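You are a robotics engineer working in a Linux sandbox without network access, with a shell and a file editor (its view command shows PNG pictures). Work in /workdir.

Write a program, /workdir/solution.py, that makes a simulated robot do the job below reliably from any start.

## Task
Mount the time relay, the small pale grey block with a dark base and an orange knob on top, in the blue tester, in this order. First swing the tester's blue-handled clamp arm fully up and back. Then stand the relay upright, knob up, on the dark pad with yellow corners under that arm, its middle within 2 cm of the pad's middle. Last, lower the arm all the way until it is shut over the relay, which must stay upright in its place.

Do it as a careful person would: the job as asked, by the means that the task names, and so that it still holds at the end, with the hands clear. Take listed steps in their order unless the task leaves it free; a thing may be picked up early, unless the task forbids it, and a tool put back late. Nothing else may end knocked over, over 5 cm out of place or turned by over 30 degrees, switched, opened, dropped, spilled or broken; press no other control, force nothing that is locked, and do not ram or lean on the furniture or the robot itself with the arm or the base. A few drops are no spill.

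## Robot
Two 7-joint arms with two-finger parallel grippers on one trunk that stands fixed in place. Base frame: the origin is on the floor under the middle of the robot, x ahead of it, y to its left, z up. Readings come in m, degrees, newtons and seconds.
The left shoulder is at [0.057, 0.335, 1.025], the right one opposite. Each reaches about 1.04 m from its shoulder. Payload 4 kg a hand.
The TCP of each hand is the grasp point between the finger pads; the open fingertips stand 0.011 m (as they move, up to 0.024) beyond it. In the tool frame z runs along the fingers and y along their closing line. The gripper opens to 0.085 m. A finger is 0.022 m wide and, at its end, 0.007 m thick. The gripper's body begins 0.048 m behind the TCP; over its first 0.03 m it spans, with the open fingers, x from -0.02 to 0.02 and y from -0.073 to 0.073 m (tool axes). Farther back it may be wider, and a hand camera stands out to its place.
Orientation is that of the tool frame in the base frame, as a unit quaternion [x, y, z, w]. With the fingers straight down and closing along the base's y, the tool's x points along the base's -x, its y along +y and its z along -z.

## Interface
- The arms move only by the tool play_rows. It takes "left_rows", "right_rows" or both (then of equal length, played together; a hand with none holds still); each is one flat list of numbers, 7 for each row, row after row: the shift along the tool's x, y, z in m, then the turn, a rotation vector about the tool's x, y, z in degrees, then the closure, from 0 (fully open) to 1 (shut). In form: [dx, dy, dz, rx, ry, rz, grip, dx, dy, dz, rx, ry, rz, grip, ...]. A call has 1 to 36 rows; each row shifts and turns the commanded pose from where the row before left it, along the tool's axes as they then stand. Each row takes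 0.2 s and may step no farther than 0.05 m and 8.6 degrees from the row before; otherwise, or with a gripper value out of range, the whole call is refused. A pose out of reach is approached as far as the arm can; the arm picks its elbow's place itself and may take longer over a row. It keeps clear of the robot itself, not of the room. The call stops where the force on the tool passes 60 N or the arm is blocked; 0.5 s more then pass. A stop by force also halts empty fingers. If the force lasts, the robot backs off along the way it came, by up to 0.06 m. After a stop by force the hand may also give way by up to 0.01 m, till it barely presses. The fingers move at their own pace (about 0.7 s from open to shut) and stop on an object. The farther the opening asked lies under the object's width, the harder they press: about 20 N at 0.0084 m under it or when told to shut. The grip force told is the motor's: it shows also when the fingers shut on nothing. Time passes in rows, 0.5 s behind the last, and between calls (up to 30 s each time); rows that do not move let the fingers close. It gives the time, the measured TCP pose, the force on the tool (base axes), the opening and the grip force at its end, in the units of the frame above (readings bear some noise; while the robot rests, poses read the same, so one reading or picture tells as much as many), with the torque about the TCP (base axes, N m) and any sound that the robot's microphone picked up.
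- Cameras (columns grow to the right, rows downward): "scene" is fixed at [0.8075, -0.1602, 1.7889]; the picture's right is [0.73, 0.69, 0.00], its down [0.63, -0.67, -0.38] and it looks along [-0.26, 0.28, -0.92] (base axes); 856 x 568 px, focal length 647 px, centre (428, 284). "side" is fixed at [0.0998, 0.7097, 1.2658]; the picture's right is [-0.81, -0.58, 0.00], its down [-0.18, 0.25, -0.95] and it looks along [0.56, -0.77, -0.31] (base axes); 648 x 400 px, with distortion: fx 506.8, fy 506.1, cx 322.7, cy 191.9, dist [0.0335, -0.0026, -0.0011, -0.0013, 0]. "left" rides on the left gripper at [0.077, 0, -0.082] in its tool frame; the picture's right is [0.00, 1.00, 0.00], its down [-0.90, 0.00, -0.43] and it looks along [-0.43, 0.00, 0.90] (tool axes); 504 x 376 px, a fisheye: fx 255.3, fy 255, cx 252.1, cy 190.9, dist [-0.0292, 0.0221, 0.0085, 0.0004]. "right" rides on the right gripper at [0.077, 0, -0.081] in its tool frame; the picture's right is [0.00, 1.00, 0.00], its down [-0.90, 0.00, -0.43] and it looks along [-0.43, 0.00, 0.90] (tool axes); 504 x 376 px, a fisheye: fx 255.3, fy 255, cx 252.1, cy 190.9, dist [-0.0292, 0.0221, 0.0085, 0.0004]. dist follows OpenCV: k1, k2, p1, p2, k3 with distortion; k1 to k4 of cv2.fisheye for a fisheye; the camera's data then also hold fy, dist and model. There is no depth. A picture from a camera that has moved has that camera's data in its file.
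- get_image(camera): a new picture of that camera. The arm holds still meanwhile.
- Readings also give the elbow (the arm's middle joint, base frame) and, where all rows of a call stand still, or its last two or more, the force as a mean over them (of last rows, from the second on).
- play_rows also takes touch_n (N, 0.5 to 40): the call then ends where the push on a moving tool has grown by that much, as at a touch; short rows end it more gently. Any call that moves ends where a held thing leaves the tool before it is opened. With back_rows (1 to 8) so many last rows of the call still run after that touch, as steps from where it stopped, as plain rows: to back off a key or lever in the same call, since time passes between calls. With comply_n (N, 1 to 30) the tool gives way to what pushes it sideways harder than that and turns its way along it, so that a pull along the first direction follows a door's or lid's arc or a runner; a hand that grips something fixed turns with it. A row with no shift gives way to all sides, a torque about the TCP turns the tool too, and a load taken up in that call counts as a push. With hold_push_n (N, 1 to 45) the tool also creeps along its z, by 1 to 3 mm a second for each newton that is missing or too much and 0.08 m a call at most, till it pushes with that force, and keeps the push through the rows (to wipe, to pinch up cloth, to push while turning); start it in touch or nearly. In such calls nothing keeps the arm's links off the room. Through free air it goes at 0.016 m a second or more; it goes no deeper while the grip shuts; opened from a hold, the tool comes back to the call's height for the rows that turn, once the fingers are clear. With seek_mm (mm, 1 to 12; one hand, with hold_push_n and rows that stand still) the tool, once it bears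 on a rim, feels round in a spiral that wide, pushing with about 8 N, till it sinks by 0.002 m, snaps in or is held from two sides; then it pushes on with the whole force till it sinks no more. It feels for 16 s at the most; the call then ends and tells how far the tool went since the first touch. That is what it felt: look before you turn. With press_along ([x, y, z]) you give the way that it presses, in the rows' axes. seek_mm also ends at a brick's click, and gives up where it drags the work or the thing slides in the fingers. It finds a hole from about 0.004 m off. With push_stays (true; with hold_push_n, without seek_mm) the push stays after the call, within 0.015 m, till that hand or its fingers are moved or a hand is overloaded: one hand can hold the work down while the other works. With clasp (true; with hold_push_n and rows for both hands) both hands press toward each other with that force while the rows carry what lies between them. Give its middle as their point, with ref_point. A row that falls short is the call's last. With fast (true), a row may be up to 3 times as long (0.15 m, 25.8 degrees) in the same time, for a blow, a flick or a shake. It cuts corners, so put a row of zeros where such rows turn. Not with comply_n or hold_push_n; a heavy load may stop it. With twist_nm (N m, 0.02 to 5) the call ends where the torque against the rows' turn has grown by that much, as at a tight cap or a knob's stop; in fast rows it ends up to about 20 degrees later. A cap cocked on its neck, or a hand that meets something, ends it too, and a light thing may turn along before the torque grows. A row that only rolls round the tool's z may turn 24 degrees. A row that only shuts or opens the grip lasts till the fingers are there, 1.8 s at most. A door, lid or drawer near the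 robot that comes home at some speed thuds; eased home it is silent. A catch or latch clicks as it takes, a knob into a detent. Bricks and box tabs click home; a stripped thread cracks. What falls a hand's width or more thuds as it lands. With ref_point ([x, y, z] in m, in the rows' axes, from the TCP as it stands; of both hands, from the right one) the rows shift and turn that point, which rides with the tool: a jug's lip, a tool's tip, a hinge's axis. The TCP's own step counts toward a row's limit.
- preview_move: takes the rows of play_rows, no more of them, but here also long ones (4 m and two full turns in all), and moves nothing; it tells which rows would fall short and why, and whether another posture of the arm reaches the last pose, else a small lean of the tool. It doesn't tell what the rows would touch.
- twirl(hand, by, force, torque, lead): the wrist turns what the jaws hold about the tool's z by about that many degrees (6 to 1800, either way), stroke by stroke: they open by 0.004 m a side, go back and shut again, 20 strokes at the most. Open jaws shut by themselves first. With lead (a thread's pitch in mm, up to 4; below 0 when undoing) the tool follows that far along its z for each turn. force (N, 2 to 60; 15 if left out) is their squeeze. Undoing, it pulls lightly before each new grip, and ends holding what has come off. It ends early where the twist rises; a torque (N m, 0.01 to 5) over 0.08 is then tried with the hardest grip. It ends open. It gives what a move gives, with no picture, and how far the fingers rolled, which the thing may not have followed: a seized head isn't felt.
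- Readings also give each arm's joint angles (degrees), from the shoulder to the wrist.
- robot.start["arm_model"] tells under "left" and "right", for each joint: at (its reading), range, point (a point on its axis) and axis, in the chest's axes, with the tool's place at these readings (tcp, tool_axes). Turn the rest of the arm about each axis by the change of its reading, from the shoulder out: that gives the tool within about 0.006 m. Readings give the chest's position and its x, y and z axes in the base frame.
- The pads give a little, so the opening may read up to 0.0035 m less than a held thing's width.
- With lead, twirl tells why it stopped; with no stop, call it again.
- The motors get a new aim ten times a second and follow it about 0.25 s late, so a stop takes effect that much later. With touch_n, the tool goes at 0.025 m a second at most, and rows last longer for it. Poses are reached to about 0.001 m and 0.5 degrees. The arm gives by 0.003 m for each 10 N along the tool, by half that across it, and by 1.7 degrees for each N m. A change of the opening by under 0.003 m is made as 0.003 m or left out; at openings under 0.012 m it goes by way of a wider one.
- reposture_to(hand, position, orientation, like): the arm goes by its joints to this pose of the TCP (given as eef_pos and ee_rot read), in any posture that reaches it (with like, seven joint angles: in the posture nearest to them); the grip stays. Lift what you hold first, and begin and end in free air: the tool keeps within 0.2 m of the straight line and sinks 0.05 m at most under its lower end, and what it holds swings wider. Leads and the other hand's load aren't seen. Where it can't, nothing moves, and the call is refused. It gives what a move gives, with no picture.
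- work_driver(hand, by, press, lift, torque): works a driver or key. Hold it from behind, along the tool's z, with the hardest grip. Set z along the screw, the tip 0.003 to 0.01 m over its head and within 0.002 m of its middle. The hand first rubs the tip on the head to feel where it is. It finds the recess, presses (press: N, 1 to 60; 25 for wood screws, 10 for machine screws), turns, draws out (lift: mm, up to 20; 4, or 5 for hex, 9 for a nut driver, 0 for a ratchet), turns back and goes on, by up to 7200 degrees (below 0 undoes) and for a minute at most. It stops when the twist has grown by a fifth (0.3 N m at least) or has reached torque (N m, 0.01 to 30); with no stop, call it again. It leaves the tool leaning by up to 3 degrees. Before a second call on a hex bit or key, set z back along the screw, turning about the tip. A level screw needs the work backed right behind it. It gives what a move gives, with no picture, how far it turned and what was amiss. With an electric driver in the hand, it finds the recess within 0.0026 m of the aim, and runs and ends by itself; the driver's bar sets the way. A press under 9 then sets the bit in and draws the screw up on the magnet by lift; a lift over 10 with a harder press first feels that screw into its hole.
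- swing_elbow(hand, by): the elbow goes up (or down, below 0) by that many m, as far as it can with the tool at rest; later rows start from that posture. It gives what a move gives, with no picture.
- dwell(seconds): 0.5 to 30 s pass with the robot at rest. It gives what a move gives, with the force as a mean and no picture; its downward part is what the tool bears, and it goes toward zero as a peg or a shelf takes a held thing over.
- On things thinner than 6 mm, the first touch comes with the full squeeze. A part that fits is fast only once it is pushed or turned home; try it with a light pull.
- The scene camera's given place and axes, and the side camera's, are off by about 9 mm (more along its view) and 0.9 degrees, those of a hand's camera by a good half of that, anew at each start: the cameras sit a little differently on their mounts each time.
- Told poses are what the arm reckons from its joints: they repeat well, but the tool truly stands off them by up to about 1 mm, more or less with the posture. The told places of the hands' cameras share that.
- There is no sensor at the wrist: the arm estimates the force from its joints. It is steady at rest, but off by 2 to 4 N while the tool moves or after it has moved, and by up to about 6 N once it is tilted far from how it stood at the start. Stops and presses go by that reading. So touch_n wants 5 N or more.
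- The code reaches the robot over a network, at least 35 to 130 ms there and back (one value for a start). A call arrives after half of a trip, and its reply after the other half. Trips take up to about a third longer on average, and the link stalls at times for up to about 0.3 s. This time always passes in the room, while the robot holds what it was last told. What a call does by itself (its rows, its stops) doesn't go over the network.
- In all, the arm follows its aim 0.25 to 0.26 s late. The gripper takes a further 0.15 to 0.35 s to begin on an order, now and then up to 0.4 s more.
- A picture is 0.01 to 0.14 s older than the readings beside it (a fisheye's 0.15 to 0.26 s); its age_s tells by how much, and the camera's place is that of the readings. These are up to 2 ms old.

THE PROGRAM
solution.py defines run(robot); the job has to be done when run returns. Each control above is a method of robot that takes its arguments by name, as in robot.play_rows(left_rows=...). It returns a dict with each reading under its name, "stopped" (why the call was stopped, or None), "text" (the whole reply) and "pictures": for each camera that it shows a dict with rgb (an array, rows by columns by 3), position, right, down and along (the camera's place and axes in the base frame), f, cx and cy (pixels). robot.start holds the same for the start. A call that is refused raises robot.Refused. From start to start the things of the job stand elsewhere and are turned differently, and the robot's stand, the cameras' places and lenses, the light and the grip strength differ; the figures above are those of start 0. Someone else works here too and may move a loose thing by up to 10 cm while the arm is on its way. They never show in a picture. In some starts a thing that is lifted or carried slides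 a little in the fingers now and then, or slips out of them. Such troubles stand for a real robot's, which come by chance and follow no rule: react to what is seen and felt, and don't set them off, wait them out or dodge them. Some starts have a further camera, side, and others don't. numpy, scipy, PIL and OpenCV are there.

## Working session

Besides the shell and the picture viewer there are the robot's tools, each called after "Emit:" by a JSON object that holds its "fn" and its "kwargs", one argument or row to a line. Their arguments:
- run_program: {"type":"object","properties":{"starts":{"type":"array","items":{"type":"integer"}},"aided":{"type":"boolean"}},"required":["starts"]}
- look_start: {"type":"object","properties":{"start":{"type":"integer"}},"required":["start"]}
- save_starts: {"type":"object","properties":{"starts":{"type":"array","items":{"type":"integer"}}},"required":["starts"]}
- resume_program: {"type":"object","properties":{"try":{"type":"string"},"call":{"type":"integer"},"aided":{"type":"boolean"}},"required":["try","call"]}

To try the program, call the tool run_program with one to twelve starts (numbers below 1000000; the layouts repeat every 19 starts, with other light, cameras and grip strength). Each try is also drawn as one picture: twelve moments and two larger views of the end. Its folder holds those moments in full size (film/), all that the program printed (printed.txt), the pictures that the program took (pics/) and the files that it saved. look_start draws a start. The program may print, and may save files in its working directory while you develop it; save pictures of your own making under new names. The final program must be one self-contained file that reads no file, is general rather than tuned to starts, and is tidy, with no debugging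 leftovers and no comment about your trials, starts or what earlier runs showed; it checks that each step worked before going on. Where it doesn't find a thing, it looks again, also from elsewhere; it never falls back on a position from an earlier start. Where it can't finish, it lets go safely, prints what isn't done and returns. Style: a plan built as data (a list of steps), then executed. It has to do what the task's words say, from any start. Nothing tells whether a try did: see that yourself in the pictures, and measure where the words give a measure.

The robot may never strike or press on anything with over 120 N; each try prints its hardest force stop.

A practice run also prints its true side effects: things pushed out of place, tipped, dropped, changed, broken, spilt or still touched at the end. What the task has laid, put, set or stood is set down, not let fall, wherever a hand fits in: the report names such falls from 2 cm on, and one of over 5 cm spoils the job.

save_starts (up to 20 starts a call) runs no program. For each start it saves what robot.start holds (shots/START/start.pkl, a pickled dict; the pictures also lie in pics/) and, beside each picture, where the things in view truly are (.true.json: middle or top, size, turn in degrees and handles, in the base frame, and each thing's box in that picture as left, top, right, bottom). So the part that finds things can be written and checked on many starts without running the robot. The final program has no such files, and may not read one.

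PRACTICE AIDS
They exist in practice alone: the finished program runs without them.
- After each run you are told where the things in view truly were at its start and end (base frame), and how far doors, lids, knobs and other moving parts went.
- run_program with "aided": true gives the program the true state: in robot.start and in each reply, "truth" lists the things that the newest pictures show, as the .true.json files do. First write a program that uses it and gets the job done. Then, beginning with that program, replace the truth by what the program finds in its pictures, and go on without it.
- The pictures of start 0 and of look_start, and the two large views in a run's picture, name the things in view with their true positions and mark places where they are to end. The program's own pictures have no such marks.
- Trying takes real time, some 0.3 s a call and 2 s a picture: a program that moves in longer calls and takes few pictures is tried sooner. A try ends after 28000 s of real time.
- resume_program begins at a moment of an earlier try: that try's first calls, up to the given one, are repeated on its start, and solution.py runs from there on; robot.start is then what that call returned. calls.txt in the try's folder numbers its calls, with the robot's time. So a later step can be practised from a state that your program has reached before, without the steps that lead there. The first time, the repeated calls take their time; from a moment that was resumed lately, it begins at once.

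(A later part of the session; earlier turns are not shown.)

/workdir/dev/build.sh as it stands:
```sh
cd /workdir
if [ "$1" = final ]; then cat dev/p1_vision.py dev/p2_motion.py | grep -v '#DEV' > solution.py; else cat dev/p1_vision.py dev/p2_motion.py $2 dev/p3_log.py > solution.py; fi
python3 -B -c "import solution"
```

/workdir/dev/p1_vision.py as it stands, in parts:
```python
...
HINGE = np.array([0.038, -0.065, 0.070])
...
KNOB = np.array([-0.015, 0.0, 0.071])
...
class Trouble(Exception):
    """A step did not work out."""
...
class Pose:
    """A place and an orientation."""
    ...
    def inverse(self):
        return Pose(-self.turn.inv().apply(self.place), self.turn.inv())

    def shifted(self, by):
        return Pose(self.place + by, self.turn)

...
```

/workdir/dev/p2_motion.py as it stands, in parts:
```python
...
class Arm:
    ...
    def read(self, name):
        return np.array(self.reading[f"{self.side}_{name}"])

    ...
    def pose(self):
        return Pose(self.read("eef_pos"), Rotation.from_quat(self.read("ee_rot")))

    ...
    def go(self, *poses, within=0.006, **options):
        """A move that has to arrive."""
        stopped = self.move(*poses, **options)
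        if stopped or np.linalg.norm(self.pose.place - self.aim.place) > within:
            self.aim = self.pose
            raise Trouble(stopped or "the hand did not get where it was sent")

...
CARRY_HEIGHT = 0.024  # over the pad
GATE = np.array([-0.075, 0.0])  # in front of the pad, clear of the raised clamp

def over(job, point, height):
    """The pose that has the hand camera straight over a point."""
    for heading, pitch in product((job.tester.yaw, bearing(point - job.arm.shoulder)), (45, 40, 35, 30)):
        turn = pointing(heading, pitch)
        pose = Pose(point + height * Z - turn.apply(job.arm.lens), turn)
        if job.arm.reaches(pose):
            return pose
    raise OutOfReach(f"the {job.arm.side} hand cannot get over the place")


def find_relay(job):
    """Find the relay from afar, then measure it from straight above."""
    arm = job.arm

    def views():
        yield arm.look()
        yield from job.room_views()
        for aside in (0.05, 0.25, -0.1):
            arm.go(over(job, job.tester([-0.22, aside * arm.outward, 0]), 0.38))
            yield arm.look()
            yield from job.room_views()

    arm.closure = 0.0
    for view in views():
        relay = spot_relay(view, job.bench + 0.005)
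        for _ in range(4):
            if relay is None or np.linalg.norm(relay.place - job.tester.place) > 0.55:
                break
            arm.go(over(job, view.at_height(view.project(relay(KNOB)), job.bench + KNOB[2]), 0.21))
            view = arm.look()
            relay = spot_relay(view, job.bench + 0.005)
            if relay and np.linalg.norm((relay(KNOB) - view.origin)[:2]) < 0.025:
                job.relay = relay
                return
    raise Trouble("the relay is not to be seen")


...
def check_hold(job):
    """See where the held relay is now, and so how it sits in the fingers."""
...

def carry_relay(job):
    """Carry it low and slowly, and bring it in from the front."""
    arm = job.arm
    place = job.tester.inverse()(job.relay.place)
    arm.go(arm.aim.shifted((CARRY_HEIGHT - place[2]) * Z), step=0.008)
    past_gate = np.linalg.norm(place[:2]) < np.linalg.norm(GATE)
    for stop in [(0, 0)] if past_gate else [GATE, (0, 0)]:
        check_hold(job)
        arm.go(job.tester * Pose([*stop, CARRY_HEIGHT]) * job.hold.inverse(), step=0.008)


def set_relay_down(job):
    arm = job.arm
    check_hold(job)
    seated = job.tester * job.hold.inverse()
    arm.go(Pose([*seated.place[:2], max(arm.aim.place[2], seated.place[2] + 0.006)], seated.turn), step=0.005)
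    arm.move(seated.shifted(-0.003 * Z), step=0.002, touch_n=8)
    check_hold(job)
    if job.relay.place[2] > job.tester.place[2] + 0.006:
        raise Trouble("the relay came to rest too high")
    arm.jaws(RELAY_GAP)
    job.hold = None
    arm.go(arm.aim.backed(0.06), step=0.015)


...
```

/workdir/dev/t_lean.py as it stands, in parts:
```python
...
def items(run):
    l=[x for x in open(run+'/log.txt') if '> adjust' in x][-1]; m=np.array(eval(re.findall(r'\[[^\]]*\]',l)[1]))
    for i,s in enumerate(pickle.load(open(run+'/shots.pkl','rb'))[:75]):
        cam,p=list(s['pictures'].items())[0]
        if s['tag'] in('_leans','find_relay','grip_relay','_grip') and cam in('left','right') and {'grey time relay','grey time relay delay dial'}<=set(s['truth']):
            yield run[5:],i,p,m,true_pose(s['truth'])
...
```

Emit:
{"fn": "run_program", "kwargs": {
  "starts": [19012,210,215,218,213],
  "aided": true
}}

```text
start 19012: the program ran to its end; ended at 386 s after 253 calls; force stops 0; side effects: none; picture: runs/020_start19012/film.png
truly, at the start (base frame, m): timer tester clamp middle [0.888, 0.003, 0.876], turned to -0.0 degrees (shut 0.0, open 80.0); grey time relay middle [0.717, 0.126, 0.82], turned -95.0 degrees; timer tester pad top [0.85, -0.01, 0.802], turned -90.0 degrees; red voltage regulator knob middle [0.63, 0.37, 0.889], turned to 0.0 degrees (shut 0.0, open 270.0); red voltage regulator middle [0.642, 0.371, 0.834], turned -86.0 degrees; grey time relay delay dial middle [0.702, 0.128, 0.861], turned to 0.0 degrees (shut 0.0, open 150.0)
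truly, at the end (base frame, m): timer tester clamp middle [0.888, 0.003, 0.877], turned to 0.0 degrees (shut 0.0, open 80.0); grey time relay middle [0.848, -0.01, 0.832], turned -90.0 degrees; timer tester pad top [0.85, -0.01, 0.802], turned -90.0 degrees; grey time relay delay dial middle [0.833, -0.01, 0.873], turned to 0.0 degrees (shut 0.0, open 150.0); yellow cam switch knob middle [0.628, -0.267, 0.856], turned to 0.0 degrees (shut 0.0, open 150.0); yellow cam switch middle [0.646, -0.266, 0.817], turned -86.0 degrees; regulator tester clamp middle [0.919, 0.315, 0.995], turned to 80.0 degrees (shut 0.0, open 80.0); black cam switch knob middle [0.628, -0.405, 0.856], turned to 0.0 degrees (shut 0.0, open 150.0); red voltage regulator knob middle [0.63, 0.37, 0.889], turned to 0.0 degrees (shut 0.0, open 270.0)
truly, parts that move: timer tester clamp turns from 0 (shut) to 80 (open) degrees: -0 at the start, -0 to 80 on the way, 0 at the end; red voltage regulator knob turns from 0 (shut) to 270 (open) degrees: 0 at the start, 0 to 0 on the way, 0 at the end; grey time relay delay dial turns from 0 (shut) to 150 (open) degrees: 0 at the start, 0 to 0 on the way, 0 at the end; black cam switch knob turns from 0 (shut) to 150 (open) degrees: 0 at the start, 0 to 0 on the way, 0 at the end; regulator tester clamp turns from 0 (shut) to 80 (open) degrees: 80 at the start, 80 to 80 on the way, 80 at the end; yellow cam switch knob turns from 0 (shut) to 150 (open) degrees: 0 at the start, 0 to 0 on the way, 0 at the end; timer tester start button slides from 0 (shut) to 3 (open) mm: -0 at the start, -0 to -0 on the way, -0 at the end; timer tester power switch turns from 0 (shut) to 50 (open) degrees: -0 at the start, -0 to -0 on the way, -0 at the end
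Could not carry the relay to the pad: the relay sits badly in the fingers
Could not -: H
Could not -: stopped in row 6 (left hand): the held thing left the tool; the commanded pose is now the measured one
Could not -: stopped in row 9 (left hand): the held thing left the tool; the commanded pose is now the measured one
Could not -: H
Could not -: H
Could not -: H
Could not -: H
The relay stands on the pad and the clamp is shut.

start 210: the program ran to its end; ended at 1239 s after 626 calls; force stops 0; side effects: timer grey tipped; picture: runs/020_start210/film.png
truly, at the start (base frame, m): timer tester clamp middle [0.938, -0.047, 0.876], turned to -0.0 degrees (shut 0.0, open 80.0); grey time relay middle [0.784, 0.157, 0.82], turned -95.0 degrees; timer tester pad top [0.9, -0.06, 0.802], turned -90.0 degrees; yellow cam switch knob middle [0.629, -0.381, 0.856], turned to 0.0 degrees (shut 0.0, open 150.0); yellow cam switch middle [0.647, -0.38, 0.817], turned -86.0 degrees
truly, at the end (base frame, m): timer tester clamp middle [0.938, -0.115, 0.951], turned to 80.0 degrees (shut 0.0, open 80.0); grey time relay middle [0.74, -0.074, 0.832], turned -72.0 degrees; timer tester pad top [0.9, -0.06, 0.802], turned -90.0 degrees; grey time relay delay dial middle [0.701, -0.086, 0.817], turned to 0.0 degrees (shut 0.0, open 150.0); red voltage regulator knob middle [0.68, 0.32, 0.889], turned to 0.0 degrees (shut 0.0, open 270.0); red voltage regulator middle [0.692, 0.321, 0.834], turned -86.0 degrees; regulator tester clamp middle [0.969, 0.265, 0.995], turned to 80.0 degrees (shut 0.0, open 80.0); grey resistance box ones dial middle [0.676, 0.519, 0.856], turned to 0.0 degrees (shut 0.0, open 270.0)
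truly, parts that move: timer tester clamp turns from 0 (shut) to 80 (open) degrees: -0 at the start, -0 to 80 on the way, 80 at the end; yellow cam switch knob turns from 0 (shut) to 150 (open) degrees: 0 at the start, 0 to 0 on the way, 0 at the end; red voltage regulator knob turns from 0 (shut) to 270 (open) degrees: 0 at the start, 0 to 0 on the way, 0 at the end; grey resistance box ones dial turns from 0 (shut) to 270 (open) degrees: 0 at the start, 0 to 0 on the way, 0 at the end; grey time relay delay dial turns from 0 (shut) to 150 (open) degrees: 0 at the start, 0 to 0 on the way, 0 at the end; regulator tester clamp turns from 0 (shut) to 80 (open) degrees: 80 at the start, 80 to 80 on the way, 80 at the end; timer tester start button slides from 0 (shut) to 3 (open) mm: -0 at the start, -0 to -0 on the way, -0 at the end; black cam switch knob turns from 0 (shut) to 150 (open) degrees: 0 at the start, 0 to 0 on the way, 0 at the end
Could not -: H
Could not find the relay: the relay is not to be seen
Could not find the relay: the relay is not to be seen
Could not find the relay: the relay is not to be seen
Could not find the relay: the relay is not to be seen
Could not find the relay: the relay is not to be seen
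Could not find the relay: the relay is not to be seen
Could not find the relay: the relay is not to be seen
Could not find the relay: the relay is not to be seen
Could not find the relay: the relay is not to be seen
Could not find the relay: the relay is not to be seen
Could not find the relay: the relay is not to be seen
Could not find the relay: the relay is not to be seen
Could not find the relay: the relay is not to be seen
Could not find the relay: the relay is not to be seen
Could not find the relay: the relay is not to be seen
Could not find the relay: the relay is not to be seen
Could not find the relay: the relay is not to be seen
Could not find the relay: the relay is not to be seen
Could not find the relay: the relay is not to be seen
Could not find the relay: the relay is not to be seen
Could not find the relay: the relay is not to be seen
Could not find the relay: the relay is not to be seen
Could not find the relay: the relay is not to be seen
Could not find the relay: the relay is not to be seen
Could not find the relay: the relay is not to be seen
Could not find the relay: the relay is not to be seen
Could not find the relay: the relay is not to be seen
Could not find the relay: the relay is not to be seen
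Could not find the relay: the relay is not to be seen
Could not find the relay: the relay is not to be seen
Not done: find the relay; grip the relay; carry the relay to the pad; -; stand the relay on the pad; check the relay's place; shut the clamp; check the clamped relay; take the hand away

start 215: the program ran to its end; ended at 503 s after 369 calls; force stops 0; side effects: none; picture: runs/020_start215/film.png
truly, at the start (base frame, m): timer tester clamp middle [0.888, 0.003, 0.876], turned to -0.0 degrees (shut 0.0, open 80.0); grey time relay middle [0.745, 0.171, 0.82], turned -95.0 degrees; timer tester pad top [0.85, -0.01, 0.802], turned -90.0 degrees; yellow cam switch knob middle [0.628, -0.171, 0.856], turned to 0.0 degrees (shut 0.0, open 150.0); red voltage regulator knob middle [0.63, 0.37, 0.889], turned to 0.0 degrees (shut 0.0, open 270.0); black cam switch knob middle [0.628, -0.309, 0.856], turned to 0.0 degrees (shut 0.0, open 150.0); yellow cam switch middle [0.646, -0.17, 0.817], turned -86.0 degrees; red voltage regulator middle [0.642, 0.371, 0.834], turned -86.0 degrees; grey time relay delay dial middle [0.73, 0.173, 0.861], turned to 0.0 degrees (shut 0.0, open 150.0); black cam switch middle [0.646, -0.31, 0.817], turned -93.0 degrees
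truly, at the end (base frame, m): timer tester clamp middle [0.888, -0.042, 0.944], turned to 62.0 degrees (shut 0.0, open 80.0); grey time relay middle [0.895, -0.029, 0.832], turned -94.0 degrees; timer tester pad top [0.85, -0.01, 0.802], turned -90.0 degrees; grey time relay delay dial middle [0.88, -0.028, 0.873], turned to 0.0 degrees (shut 0.0, open 150.0); yellow cam switch knob middle [0.628, -0.171, 0.856], turned to 0.0 degrees (shut 0.0, open 150.0); yellow cam switch middle [0.646, -0.17, 0.817], turned -86.0 degrees; black cam switch knob middle [0.628, -0.309, 0.856], turned to 0.0 degrees (shut 0.0, open 150.0); timer tester start button middle [1.155, 0.05, 0.891], slid to -0.0 (shut 0.0, open 0.003); black cam switch middle [0.646, -0.31, 0.817], turned -93.0 degrees; regulator tester clamp middle [0.919, 0.315, 0.995], turned to 80.0 degrees (shut 0.0, open 80.0); timer tester power switch middle [1.189, -0.09, 0.92], turned to -0.0 degrees (shut 0.0, open 50.0); red voltage regulator knob middle [0.63, 0.37, 0.889], turned to 0.0 degrees (shut 0.0, open 270.0); red voltage regulator middle [0.642, 0.371, 0.834], turned -86.0 degrees
truly, parts that move: timer tester clamp turns from 0 (shut) to 80 (open) degrees: -0 at the start, -0 to 80 on the way, 62 at the end; yellow cam switch knob turns from 0 (shut) to 150 (open) degrees: 0 at the start, 0 to 0 on the way, 0 at the end; red voltage regulator knob turns from 0 (shut) to 270 (open) degrees: 0 at the start, 0 to 0 on the way, 0 at the end; black cam switch knob turns from 0 (shut) to 150 (open) degrees: 0 at the start, 0 to 0 on the way, 0 at the end; grey time relay delay dial turns from 0 (shut) to 150 (open) degrees: 0 at the start, 0 to 0 on the way, 0 at the end; regulator tester clamp turns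 from 0 (shut) to 80 (open) degrees: 80 at the start, 80 to 80 on the way, 80 at the end; timer tester start button slides from 0 (shut) to 3 (open) mm: -0 at the start, -0 to -0 on the way, -0 at the end; timer tester power switch turns from 0 (shut) to 50 (open) degrees: -0 at the start, -0 to -0 on the way, -0 at the end
g as the tool got
Could not grip the relay: stopped in row 8 (left hand): the force on the tool changed by as much as was asked; the commanded pose now lies on the row's line, as far along as the tool got
Could not grip the relay: stopped in row 9 (left hand): the force on the tool changed by as much as was asked; the commanded pose now lies on the row's line, as far along as the tool got
Could not grip the relay: stopped in row 10 (left hand): the force on the tool changed by as much as was asked; the commanded pose now lies on the row's line, as far along as the tool got
Could not grip the relay: stopped in row 9 (left hand): the force on the tool changed by as much as was asked; the commanded pose now lies on the row's line, as far along as the tool got
Could not grip the relay: the relay is no longer where it was
Could not grip the relay: stopped in row 10 (left hand): the force on the tool changed by as much as was asked; the commanded pose now lies on the row's line, as far along as the tool got
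Could not grip the relay: stopped in row 10 (left hand): the force on the tool changed by as much as was asked; the commanded pose now lies on the row's line, as far along as the tool got
Could not grip the relay: the relay is no longer where it was
Could not grip the relay: stopped in row 10 (left hand): the force on the tool changed by as much as was asked; the commanded pose now lies on the row's line, as far along as the tool got
Could not grip the relay: stopped in row 10 (left hand): the force on the tool changed by as much as was asked; the commanded pose now lies on the row's line, as far along as the tool got
Could not grip the relay: stopped in row 10 (left hand): the force on the tool changed by as much as was asked; the commanded pose now lies on the row's line, as far along as the tool got
Could not grip the relay: stopped in row 8 (left hand): the force on the tool changed by as much as was asked; the commanded pose now lies on the row's line, as far along as the tool got
Could not grip the relay: the relay is no longer where it was
Could not grip the relay: the relay is no longer where it was
Could not grip the relay: stopped in row 10 (left hand): the force on the tool changed by as much as was asked; the commanded pose now lies on the row's line, as far along as the tool got
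Not done: grip the relay; carry the relay to the pad; -; stand the relay on the pad; check the relay's place; shut the clamp; check the clamped relay; take the hand away

start 218: the program ran to its end; ended at 369 s after 239 calls; force stops 0; side effects: none; picture: runs/020_start218/film.png
truly, at the start (base frame, m): timer tester clamp middle [0.938, 0.003, 0.876], turned to -0.0 degrees (shut 0.0, open 80.0); grey time relay middle [0.784, 0.184, 0.82], turned -95.0 degrees; timer tester pad top [0.9, -0.01, 0.802], turned -90.0 degrees; red voltage regulator knob middle [0.68, 0.37, 0.889], turned to 0.0 degrees (shut 0.0, open 270.0); yellow cam switch knob middle [0.721, -0.331, 0.856], turned to 0.0 degrees (shut 0.0, open 150.0)
truly, at the end (base frame, m): timer tester clamp middle [0.938, 0.003, 0.877], turned to 0.0 degrees (shut 0.0, open 80.0); grey time relay middle [0.9, -0.011, 0.832], turned -90.0 degrees; timer tester pad top [0.9, -0.01, 0.802], turned -90.0 degrees; grey time relay delay dial middle [0.885, -0.011, 0.873], turned to 0.0 degrees (shut 0.0, open 150.0); regulator tester clamp middle [0.969, 0.315, 0.995], turned to 80.0 degrees (shut 0.0, open 80.0); yellow cam switch knob middle [0.721, -0.331, 0.856], turned to 0.0 degrees (shut 0.0, open 150.0); yellow cam switch middle [0.739, -0.33, 0.817], turned -86.0 degrees; red voltage regulator knob middle [0.68, 0.37, 0.889], turned to 0.0 degrees (shut 0.0, open 270.0)
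truly, parts that move: timer tester clamp turns from 0 (shut) to 80 (open) degrees: -0 at the start, -0 to 80 on the way, 0 at the end; red voltage regulator knob turns from 0 (shut) to 270 (open) degrees: 0 at the start, 0 to 0 on the way, 0 at the end; yellow cam switch knob turns from 0 (shut) to 150 (open) degrees: 0 at the start, 0 to 0 on the way, 0 at the end; grey time relay delay dial turns from 0 (shut) to 150 (open) degrees: 0 at the start, 0 to 0 on the way, 0 at the end; regulator tester clamp turns from 0 (shut) to 80 (open) degrees: 80 at the start, 80 to 80 on the way, 80 at the end; timer tester start button slides from 0 (shut) to 3 (open) mm: -0 at the start, -0 to -0 on the way, -0 at the end; timer tester power switch turns from 0 (shut) to 50 (open) degrees: -0 at the start, -0 to -0 on the way, -0 at the end; regulator tester power switch turns from 0 (shut) to 50 (open) degrees: -0 at the start, -0 to -0 on the way, -0 at the end
Could not -: H
Could not -: H
Could not -: H
Could not -: H
Could not -: H
Could not -: H
Could not -: H
The relay stands on the pad and the clamp is shut.

start 213: the program ran to its end; ended at 1069 s after 676 calls; force stops 0; side effects: timer grey tipped; picture: runs/020_start213/film.png
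truly, at the start (base frame, m): timer tester clamp middle [0.838, -0.047, 0.876], turned to -0.0 degrees (shut 0.0, open 80.0); grey time relay middle [0.604, -0.106, 0.82], turned -95.0 degrees; timer tester pad top [0.8, -0.06, 0.802], turned -90.0 degrees; red voltage regulator knob middle [0.58, 0.32, 0.889], turned to 0.0 degrees (shut 0.0, open 270.0); grey time relay delay dial middle [0.589, -0.104, 0.861], turned to 0.0 degrees (shut 0.0, open 150.0); red voltage regulator middle [0.592, 0.321, 0.834], turned -86.0 degrees; yellow cam switch knob middle [0.578, -0.287, 0.856], turned to 0.0 degrees (shut 0.0, open 150.0)
truly, at the end (base frame, m): timer tester clamp middle [0.838, -0.115, 0.951], turned to 80.0 degrees (shut 0.0, open 80.0); grey time relay middle [0.733, 0.088, 0.828], turned 102.0 degrees; timer tester pad top [0.8, -0.06, 0.802], turned -90.0 degrees; grey time relay delay dial middle [0.711, 0.121, 0.811], turned to 2.3 degrees (shut 0.0, open 150.0); red voltage regulator knob middle [0.58, 0.32, 0.889], turned to 0.0 degrees (shut 0.0, open 270.0); red voltage regulator middle [0.592, 0.321, 0.834], turned -86.0 degrees; regulator tester clamp middle [0.869, 0.265, 0.995], turned to 80.0 degrees (shut 0.0, open 80.0); grey resistance box ones dial middle [0.576, 0.52, 0.856], turned to 0.0 degrees (shut 0.0, open 270.0); yellow cam switch knob middle [0.578, -0.287, 0.856], turned to 0.0 degrees (shut 0.0, open 150.0); grey resistance box tens dial middle [0.579, 0.573, 0.856], turned to 210.0 degrees (shut 0.0, open 270.0); yellow cam switch middle [0.596, -0.286, 0.817], turned -86.0 degrees; grey resistance box hundreds dial middle [0.582, 0.627, 0.856], turned to 120.0 degrees (shut 0.0, open 270.0); grey resistance box thousands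 dial middle [0.584, 0.681, 0.856], turned to 0.0 degrees (shut 0.0, open 270.0); grey resistance box middle [0.59, 0.6, 0.822], turned -93.0 degrees
truly, parts that move: timer tester clamp turns from 0 (shut) to 80 (open) degrees: -0 at the start, -0 to 80 on the way, 80 at the end; red voltage regulator knob turns from 0 (shut) to 270 (open) degrees: 0 at the start, 0 to 0 on the way, 0 at the end; grey time relay delay dial turns from 0 (shut) to 150 (open) degrees: 0 at the start, 0 to 2.3 on the way, 2.3 at the end; yellow cam switch knob turns from 0 (shut) to 150 (open) degrees: 0 at the start, 0 to 0 on the way, 0 at the end; grey resistance box ones dial turns from 0 (shut) to 270 (open) degrees: 0 at the start, 0 to 0 on the way, 0 at the end; grey resistance box tens dial turns from 0 (shut) to 270 (open) degrees: 210 at the start, 210 to 210 on the way, 210 at the end; grey resistance box hundreds dial turns from 0 (shut) to 270 (open) degrees: 120 at the start, 120 to 120 on the way, 120 at the end; grey resistance box thousands dial turns from 0 (shut) to 270 (open) degrees: 0 at the start, 0 to 0 on the way, 0 at the end
Could not -: H
Could not -: H
Could not -: stopped in row 12 (right hand): the held thing left the tool; the commanded pose is now the measured one
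Could not find the relay: the relay is not to be seen
Could not find the relay: the relay is not to be seen
Could not find the relay: the relay is not to be seen
Could not find the relay: the relay is not to be seen
Could not find the relay: the relay is not to be seen
Could not find the relay: the relay is not to be seen
Could not find the relay: the relay is not to be seen
Could not find the relay: the relay is not to be seen
Could not find the relay: the relay is not to be seen
Could not find the relay: the relay is not to be seen
Could not find the relay: the relay is not to be seen
Could not find the relay: the relay is not to be seen
Could not find the relay: the relay is not to be seen
Could not find the relay: the relay is not to be seen
Could not find the relay: the relay is not to be seen
Could not find the relay: the relay is not to be seen
Could not find the relay: the relay is not to be seen
Could not find the relay: the relay is not to be seen
Could not find the relay: the relay is not to be seen
Could not find the relay: the relay is not to be seen
Could not find the relay: the relay is not to be seen
Could not find the relay: the relay is not to be seen
Could not find the relay: the relay is not to be seen
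Could not find the relay: the relay is not to be seen
Could not find the relay: the relay is not to be seen
Could not find the relay: the relay is not to be seen
Could not find the relay: the relay is not to be seen
Could not find the relay: the relay is not to be seen
Could not find the relay: the relay is not to be seen
Could not find the relay: the relay is not to be seen
Not done: find the relay; grip the relay; carry the relay to the pad; -; stand the relay on the pad; check the relay's place; shut the clamp; check the clamped relay; take the hand away
```

```bash
cd /workdir && cat > dev/lg.sh <<'E'
# usage: lg.sh run from to
awk -v a=$2 -v b=$3 '{ if ($1 ~ /^[0-9]+$/) n=$1; if (n>=a && n<=b) print }' /workdir/runs/$1/log.txt | grep -v '> miss' | sed -E 's/ J \[[^]]*\] ez [0-9.]+//; s/; the commanded pose[a-z ,'"'"']*//; s/the force on the tool changed by as much as was asked/TOUCH/; s/ \((left|right) hand\)//; s/, /,/g' | cut -c1-190
E
for r in 210 213; do echo == $r; n=$(grep -m1 -E '\] -?[0-9]+\.0 (3[5-9]|[4-9][0-9]) ' runs/020_start$r/log.txt | cut -d' ' -f1); bash dev/lg.sh 020_start$r $((n-5)) $((n+1)); done; echo == 19012; n=$(grep -m1 -E '^[0-9]+ let_go' runs/020_start19012/log.txt | cut -d' ' -f1); bash dev/lg.sh 020_start19012 $((n-7)) $((n+1))
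```

```text
== 210
49 carry_relay play 88.5 r [0.8021,-0.0606,0.8829] F [-1.9,2.2,-2.4] g 0.0559 33.4   80.0 [0.825,-0.061,0.858] -90.0 0 0.0
51 carry_relay IMG 12 right 80.0 [0.824,-0.06,0.858] -90.0 0 0.0
    > spot_relay P[0.8245,-0.0604,0.8269] yaw -0.2 tilt 0.2 (0.63,0.76)
52 carry_relay play 93.0 r [0.8772,-0.0594,0.8833] F [-1.0,0.8,-3.5] g 0.0559 32.9   80.0 [0.9,-0.06,0.859] -90.0 0 0.0
53 _drop play 94.7 r [0.7901,-0.0602,0.8828] F [-1.1,0.7,-2.7] g 0.0559 32.8   80.0 [0.813,-0.059,0.858] -87.0 0 0.0
54 _drop play 96.6 r [0.7902,-0.0613,0.8818] F [-0.2,1.5,-1.2] g 0.0703 0.0   80.0 [0.74,-0.074,0.832] -72.0 90 0.0
55 let_go play 97.9 r [0.79,-0.061,0.9119] F [0.2,0.4,-2.9] g 0.0703 0.1   80.0 [0.74,-0.074,0.832] -72.0 90 0.0
== 213
    > spot_tester P[0.7921,-0.072,0.7942] yaw -1.5 tilt 0.0 0.8790484666824341
1 park_idle_arm play 3.8 l [0.4013,0.4633,1.1952] F [-0.6,-0.3,-0.5] g 0.0851 0.0   -0.0 [0.604,-0.106,0.82] -95.0 0 0.0
== 19012
46 grip_relay play 76.0 l [0.6974,0.1281,0.8453] F [-1.4,0.9,1.3] g 0.056 33.9   80.0 [0.717,0.126,0.82] -95.0 0 0.0
47 carry_relay play 77.6 l [0.697,0.1278,0.882] F [-0.9,0.6,-1.0] g 0.056 33.3   80.0 [0.717,0.126,0.857] -95.0 0 0.0
49 carry_relay IMG 12 left 80.0 [0.717,0.126,0.856] -95.0 0 0.0
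    > spot_relay P[0.7174,0.126,0.8258] yaw -5.1 tilt 0.3 (0.68,0.75)
50 carry_relay play 83.3 l [0.756,-0.008,0.8832] F [-0.3,0.5,1.9] g 0.056 14.4   80.0 [0.756,-0.008,0.839] -89.0 34 0.0
52 carry_relay IMG 13 left 80.0 [0.756,-0.008,0.839] -89.0 35 0.0
    > spot_relay P[0.7725,-0.0082,0.8114] yaw 0.1 tilt 33.4 (0.5,0.81)
53 let_go play 86.3 l [0.7569,-0.0087,0.8832] F [0.2,-0.3,1.9] g 0.056 34.2  stopped in row 5: TOUCH80.0 [0.756,-0.009,0.839] -89.0 34 0.0
54 let_go play 87.5 l [0.7558,-0.0086,0.883] F [0.3,-1.0,0.3] g 0.072 0.1   80.0 [0.778,-0.008,0.83] -95.0 7 0.0
```

```bash
cd /workdir && cut -c1-90 runs/020_start215/printed.txt | head -12; n=$(grep -m1 -E '^[0-9]+ grip_relay.*stopped' runs/020_start215/log.txt | cut -d' ' -f1); bash dev/lg.sh 020_start215 $((n-22)) $((n+1))
```

```text
Could not -: stopped in row 4 (left hand): the held thing left the tool; the commanded pos
Could not grip the relay: the relay is no longer where it was
Could not find the relay: the hand did not get where it was sent
Could not find the relay: the hand did not get where it was sent
Could not find the relay: the hand did not get where it was sent
Could not find the relay: the hand did not get where it was sent
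Could not grip the relay: stopped in row 11 (left hand): the force on the tool changed by 
Could not grip the relay: the relay is no longer where it was
Could not grip the relay: stopped in row 9 (left hand): the force on the tool changed by a
Could not grip the relay: stopped in row 9 (left hand): the force on the tool changed by a
Could not grip the relay: stopped in row 10 (left hand): the force on the tool changed by 
Could not grip the relay: stopped in row 8 (left hand): the force on the tool changed by a
75 find_relay IMG 19 left 60.9 [0.895,-0.029,0.832] -94.0 0 0.0
    > spot_relay P[0.8564,-0.017,0.794] yaw 86.3 tilt 21.1 (0.58,0.52)
76 find_relay play 115.9 l [0.9025,-0.026,0.9639] F [0.0,-1.7,1.9] g 0.0853 0.0   60.9 [0.895,-0.029,0.832] -94.0 0 0.0
78 find_relay IMG 20 left 60.9 [0.895,-0.029,0.832] -94.0 0 0.0
    > spot_relay None
79 find_relay IMG 21 scene 60.9 [0.895,-0.029,0.832] -94.0 0 0.0
    > spot_relay P[0.9028,-0.0223,0.8398] yaw -5.2 tilt 4.6 (0.54,0.63)
80 find_relay play 121.4 l [0.9064,-0.0342,0.9615] F [-0.1,-1.8,0.8] g 0.0853 0.1   60.9 [0.895,-0.029,0.832] -94.0 0 0.0
82 find_relay IMG 22 left 60.9 [0.895,-0.029,0.832] -94.0 0 0.0
    > spot_relay None
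83 find_relay IMG 23 side 60.9 [0.895,-0.029,0.832] -94.0 0 0.0
    > spot_relay None
84 find_relay play 130.4 l [0.6337,0.03,1.0765] F [0.1,-0.4,0.6] g 0.0853 0.1   60.9 [0.895,-0.029,0.832] -94.0 0 0.0
86 find_relay IMG 24 left 60.9 [0.895,-0.029,0.832] -94.0 0 0.0
    > spot_relay P[0.9116,-0.0523,0.7885] yaw -94.5 tilt 16.2 (0.58,0.52)
87 find_relay play 135.8 l [0.916,-0.0319,0.9718] F [-16.8,1.4,5.6] g 0.0853 0.0   63.8 [0.895,-0.029,0.832] -94.0 0 0.0
88 let_go play 137.4 l [0.8616,-0.0268,1.0027] F [1.1,-3.2,1.8] g 0.0853 0.1   63.7 [0.895,-0.029,0.832] -94.0 0 0.0
90 find_relay IMG 25 left 63.7 [0.895,-0.029,0.832] -94.0 0 0.0
    > spot_relay P[0.836,-0.025,0.8141] yaw 176.7 tilt 27.5 (0.53,0.51)
91 find_relay play 141.2 l [0.9062,-0.0284,0.9647] F [1.1,-1.2,1.9] g 0.0853 0.1   63.7 [0.895,-0.029,0.832] -94.0 0 0.0
93 find_relay IMG 26 left 63.7 [0.895,-0.029,0.832] -94.0 0 0.0
    > spot_relay P[0.8965,-0.0289,0.796] yaw -4.4 tilt 2.2 (0.55,0.62)
94 grip_relay play 144.5 l [0.8646,-0.027,0.9098] F [0.8,-0.3,1.9] g 0.0724 0.0   63.7 [0.895,-0.029,0.832] -94.0 0 0.0
96 grip_relay IMG 27 left 63.7 [0.895,-0.029,0.832] -94.0 0 0.0
    > spot_relay P[0.8959,-0.0377,0.8052] yaw -4.1 tilt 9.3 (0.46,0.42)
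97 grip_relay play 148.4 l [0.8642,-0.0223,0.8899] F [-2.4,-0.7,1.2] g 0.0727 0.0  stopped in row 11: TOUCH63.7 [0.895,-0.029,0.832] -94.0 0 0.0
98 let_go play 150.0 l [0.8173,-0.0096,0.9401] F [0.8,-1.5,0.5] g 0.0724 0.1   63.7 [0.895,-0.029,0.832] -94.0 0 0.0
```

```bash
cd /workdir && bash dev/lg.sh 020_start215 52 74; echo == 213; n=$(grep -m1 -E '^[0-9]+ _drop.*stopped' runs/020_start213/log.txt | cut -d' ' -f1); bash dev/lg.sh 020_start213 $((n-1)) $((n+2)); echo; echo == landings; for f in runs/0{10,11,12,13,14,19,20}_*/log.txt; do grep -H -E 'held thing left|_drop play.* g 0.0(69|70)' $f | sed -E 's/ J \[[^]]*\] ez [0-9.]+//; s/; the commanded pose[a-z ,]*//; s/ F \[[^]]*\]//; s/stopped in row [0-9]+ \((left|right) hand\): the held thing left the tool/SLIP /; s/, /,/g; s#runs/##; s#/log.txt##; s/ play [0-9.]+//' | cut -c1-150; done
```

```text
52 carry_relay IMG 13 left 80.0 [0.776,-0.01,0.857] -90.0 1 0.0
    > spot_relay P[0.7768,-0.0105,0.8251] yaw 0.1 tilt 0.2 (0.57,0.73)
53 carry_relay play 81.9 l [0.8287,-0.0105,0.882] F [0.2,-1.8,-0.3] g 0.0565 23.8   80.0 [0.849,-0.011,0.858] -90.0 1 0.0
54 _drop play 83.4 l [0.7592,-0.0097,0.8813] F [-0.3,-1.3,1.9] g 0.0439 0.0  stopped in row 4: the held thing left the tool80.0 [0.828,-0.01,0.832] -97.0 0 0.0
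55 let_go play 84.7 l [0.759,-0.0098,0.9118] F [0.3,-0.6,0.9] g 0.0439 0.2   80.0 [0.828,-0.01,0.832] -97.0 0 0.0
56 let_go play 86.3 l [0.7107,-0.01,0.9621] F [0.5,-1.8,0.0] g 0.0439 0.0   80.0 [0.828,-0.01,0.832] -97.0 0 0.0
58 find_relay IMG 14 left 80.0 [0.828,-0.01,0.832] -97.0 0 0.0
    > spot_relay P[0.8315,-0.0103,0.8023] yaw -7.2 tilt 3.3 (0.71,0.64)
59 find_relay play 91.3 l [0.8218,-0.0088,0.9622] F [-0.2,-1.5,0.7] g 0.085 0.2   80.0 [0.828,-0.01,0.832] -97.0 0 0.0
61 find_relay IMG 15 left 80.0 [0.828,-0.01,0.832] -97.0 0 0.0
    > spot_relay P[0.8281,-0.01,0.8023] yaw -7.1 tilt 2.2 (0.71,0.83)
62 grip_relay play 95.4 l [0.7954,-0.0077,0.9172] F [0.1,-2.0,0.9] g 0.0727 0.0   80.0 [0.844,-0.015,0.832] -96.0 0 0.0
64 grip_relay IMG 16 left 80.0 [0.895,-0.029,0.832] -94.0 0 0.0
    > spot_relay P[0.8983,-0.0281,0.8029] yaw -3.6 tilt 7.1 (0.68,0.51)
65 let_go play 98.5 l [0.7486,-0.0014,0.9673] F [1.2,-1.3,0.4] g 0.0727 0.1   80.0 [0.895,-0.029,0.832] -94.0 0 0.0
67 find_relay IMG 17 left 80.0 [0.895,-0.029,0.832] -94.0 0 0.0
    > spot_relay P[0.9039,-0.04,0.8151] yaw -5.9 tilt 20.2 (0.7,0.52)
68 find_relay play 103.2 l [0.8983,-0.0275,0.9538] F [-3.3,-3.5,-1.9] g 0.086 0.4   75.0 [0.895,-0.029,0.832] -94.0 0 0.0
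69 let_go play 105.5 l [0.8442,-0.0261,1.0048] F [0.3,-1.9,2.5] g 0.0853 0.1   72.8 [0.895,-0.029,0.832] -94.0 0 0.0
71 find_relay IMG 18 left 72.8 [0.895,-0.029,0.832] -94.0 0 0.0
    > spot_relay P[0.8924,-0.0304,0.7523] yaw 82.3 tilt 21.2 (0.63,0.55)
72 find_relay play 109.4 l [0.878,-0.0323,0.9697] F [-22.4,-2.6,8.7] g 0.0803 0.0   62.5 [0.895,-0.029,0.832] -94.0 0 0.0
73 let_go play 111.7 l [0.8355,-0.0217,1.0084] F [0.2,-0.9,0.4] g 0.0853 0.1   60.9 [0.895,-0.029,0.832] -94.0 0 0.0
== 213
103 carry_relay play 151.2 r [0.7794,-0.0606,0.8823] F [-3.3,-1.4,1.0] g 0.056 20.7   80.0 [0.791,-0.06,0.832] -90.0 0 0.0
104 _drop play 154.3 r [0.7378,0.0685,0.8905] F [-1.5,0.3,-2.1] g 0.0444 0.1  stopped in row 12: the held thing left the tool80.0 [0.743,0.08,0.829] 84.0 106 2.3
105 let_go play 155.7 r [0.7379,0.0687,0.9206] F [-1.1,0.6,-1.2] g 0.0444 0.2   80.0 [0.733,0.088,0.828] 102.0 114 2.3
106 let_go play 157.2 r [0.6891,0.0698,0.9705] F [-0.7,-1.1,-1.5] g 0.0444 0.1   80.0 [0.733,0.088,0.828] 102.0 114 2.3

== landings
010_start1:49 carry_relay r [0.7781,0.07,0.8842] g 0.025 29.6  SLIP 80.0 [0.787,0.094,0.829] -86.0 27
011_start0:70 carry_relay l [0.7529,0.0393,0.8716] g 0.0 10.4  SLIP 80.0 [0.731,0.017,0.825] -109.0 7 0.0
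011_start17:50 carry_relay l [0.7176,0.1414,0.8785] g 0.0 29.1  SLIP 80.0 [0.717,0.157,0.821] -85.0 2 1.0
011_start5:50 carry_relay r [0.6402,-0.0316,0.8742] g 0.0228 1.6  SLIP 80.0 [0.61,-0.012,0.82] -94.0 0 0.0
012_start0:50 carry_relay l [0.6006,0.208,0.8729] g 0.0443 0.1  SLIP 80.0 [0.608,0.217,0.82] -97.0 0 0.0
012_start33:50 carry_relay l [0.6498,0.2216,0.8724] g 0.0444 0.5  SLIP 80.0 [0.663,0.231,0.82] -95.0 0 0.0
019_start208:325 _leans l [0.7535,0.0727,0.8836] g 0.0444 0.1  SLIP 80.0 [0.782,0.087,0.83] -87.0 5 0.0
019_start210:1285 _leans r [0.8468,0.1105,0.8763] g 0.0444 1.0  SLIP 80.0 [0.868,0.105,0.826] -96.0 15 0.0
020_start19012:74 _drop l [0.7394,-0.0163,0.8835] g 0.0704 0.0   80.0 [0.752,-0.004,0.827] -73.0 9 0.0
020_start19012:96 _drop l [0.7416,0.0062,0.8836] g 0.0445 0.1  SLIP 80.0 [0.805,-0.014,0.832] -91.0 0 0.0
020_start19012:115 _drop l [0.7807,0.0795,0.8839] g 0.0445 0.3  SLIP 80.0 [0.78,0.054,0.83] -83.0 5 0.0
020_start19012:138 _drop l [0.7739,0.1529,0.8822] g 0.0704 0.1   80.0 [0.79,0.161,0.824] -101.0 7 0.0
020_start19012:161 _drop l [0.739,0.1187,0.8845] g 0.0704 0.0   80.0 [0.75,0.118,0.829] -83.0 14 0.0
020_start19012:184 _drop l [0.7551,0.0971,0.8811] g 0.0704 0.1   80.0 [0.763,0.092,0.832] -88.0 17 0.0
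020_start19012:207 _drop l [0.7418,-0.0668,0.8819] g 0.0704 0.1   80.0 [0.761,-0.062,0.829] -90.0 14 0.0
020_start210:54 _drop r [0.7902,-0.0613,0.8818] g 0.0703 0.0   80.0 [0.74,-0.074,0.832] -72.0 90 0.0
020_start213:59 _drop r [0.6879,-0.0565,0.8863] g 0.0703 0.1   80.0 [0.706,-0.043,0.828] -75.0 10 0.0
020_start213:82 _drop r [0.6716,-0.0127,0.8829] g 0.0703 0.1   80.0 [0.685,-0.008,0.825] -77.0 7 0.0
020_start213:104 _drop r [0.7378,0.0685,0.8905] g 0.0444 0.1  SLIP 80.0 [0.743,0.08,0.829] 84.0 106 2.3
020_start215:54 _drop l [0.7592,-0.0097,0.8813] g 0.0439 0.0  SLIP 80.0 [0.828,-0.01,0.832] -97.0 0 0.0
020_start218:55 _drop l [0.7879,-0.0096,0.8835] g 0.0704 0.1   80.0 [0.803,-0.02,0.827] -107.0 9 0.0
020_start218:78 _drop l [0.7695,0.0335,0.8821] g 0.0704 0.2   80.0 [0.792,0.029,0.826] -90.0 8 0.0
020_start218:101 _drop l [0.8418,0.1346,0.8854] g 0.0704 0.2   80.0 [0.867,0.147,0.827] -87.0 14 -0.0
020_start218:124 _drop l [0.8212,0.1458,0.8816] g 0.0704 0.1   80.0 [0.841,0.157,0.826] -88.0 13 0.0
020_start218:147 _drop l [0.7903,0.1237,0.8836] g 0.0704 0.1   80.0 [0.8,0.124,0.829] -87.0 14 0.0
020_start218:170 _drop l [0.8075,0.0986,0.8815] g 0.0704 0.1   80.0 [0.828,0.089,0.831] -91.0 6 0.0
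020_start218:193 _drop l [0.7947,-0.0636,0.8839] g 0.0704 0.1   80.0 [0.81,-0.066,0.829] -96.0 12 0.0
```

```bash
cd /workdir && python3 - <<'E'
import re,numpy as np
for r in('19012','218'):
    L=open(f'runs/020_start{r}/log.txt').read().split('\n')
    M=np.array([sum(map(eval,re.findall(r'\[[^\]]*\]',l)),[]) for a,l in zip(L,L[1:]) if '> miss' in l and 'set_relay' not in a])
    print(r,len(M),'miss p95',np.percentile(np.abs(M),95,axis=0).round(2),'max',np.abs(M).max(0),'last',M[-3:].mean(0).round(2))
def sub(s,old,new):
    assert s.count(old)==1,old
    return s.replace(old,new)
p='dev/p2_motion.py'; s=open(p).read()
s=sub(s,"GATE = np.array([-0.075, 0.0])  # in front of the pad, clear of the raised clamp","GATE_X = -0.15  # here the relay is over flat bench, just in front of the tester's base plate")
s=sub(s,'''    """The pose that has the hand camera straight over a point."""
''','''    """The pose that has the hand camera straight over a point, or as near to that as the raised clamp allows."""
    x, y, z = job.tester.inverse()(point)
    if abs(y - HINGE[1]) < 0.12:
        point = job.tester([min(x, KNOB[0]), y, z])
''')
s=sub(s,'raise Trouble("the relay is not to be seen")','raise Trouble("it is not seen standing where the hand can take it")')
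a=s.index('def carry_relay'); b=s.index('def set_relay_down')
s=s[:a]+'''def carry_relay(job):
    """Carry it round the base plate's corner, and bring it in from the front, clear of the raised clamp."""
    arm = job.arm
    x, y, z = job.tester.inverse()(job.relay.place)
    arm.go(arm.aim.shifted((CARRY_HEIGHT - z) * Z), step=0.008)
    to_gate, to_pad = [(min(x, GATE_X), y), (GATE_X, 0)], [(0, 0)]
    past_gate = x > GATE_X and abs(y) < 0.05
    for leg in [to_pad] if past_gate else [to_gate, to_pad]:
        check_hold(job)
        arm.go(*(job.tester * Pose([*place, CARRY_HEIGHT]) * job.hold.inverse() for place in leg), step=0.008)


'''+s[b:]
open(p,'w').write(s)
E
grep -n 'GATE' dev/p2_motion.py; sed -n '/def move/,/return self.reading/p' dev/p2_motion.py | head -14
```

```text
19012 98 miss p95 [0.9  1.31 1.51 0.32 0.24 0.28] max [1.5  1.9  2.2  0.45 0.37 0.46] last [-0.2  -0.   -0.23 -0.06  0.02  0.06]
218 92 miss p95 [1.   1.45 1.8  0.39 0.4  0.29] max [1.5  2.2  3.7  0.56 0.48 0.39] last [-0.07  0.9   0.3  -0.24 -0.1  -0.03]
272:GATE_X = -0.15  # here the relay is over flat bench, just in front of the tester's base plate
358:    to_gate, to_pad = [(min(x, GATE_X), y), (GATE_X, 0)], [(0, 0)]
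359:    past_gate = x > GATE_X and abs(y) < 0.05
    def move(self, *poses, step=0.04, **options):
        """Go straight from pose to pose; gives why the arm was stopped, or None."""
        rows = []
        for pose in poses:
            leg = self.aim.inverse() * pose
            spin = leg.turn.as_rotvec(degrees=True)
            count = int(np.ceil(max(np.linalg.norm(leg.place) / step, np.linalg.norm(spin) / 8, 1)))
            for done in range(count):
                shift = Rotation.from_rotvec(-spin * done / count, degrees=True).apply(leg.place / count)
                rows.append([*shift, *spin / count, self.closure])
            self.aim = pose
        for first in range(0, len(rows), 36):
            batch = np.ravel(rows[first:first + 36]).tolist()
            self.reading = self.robot.play_rows(**{f"{self.side}_rows": batch}, **options)
```

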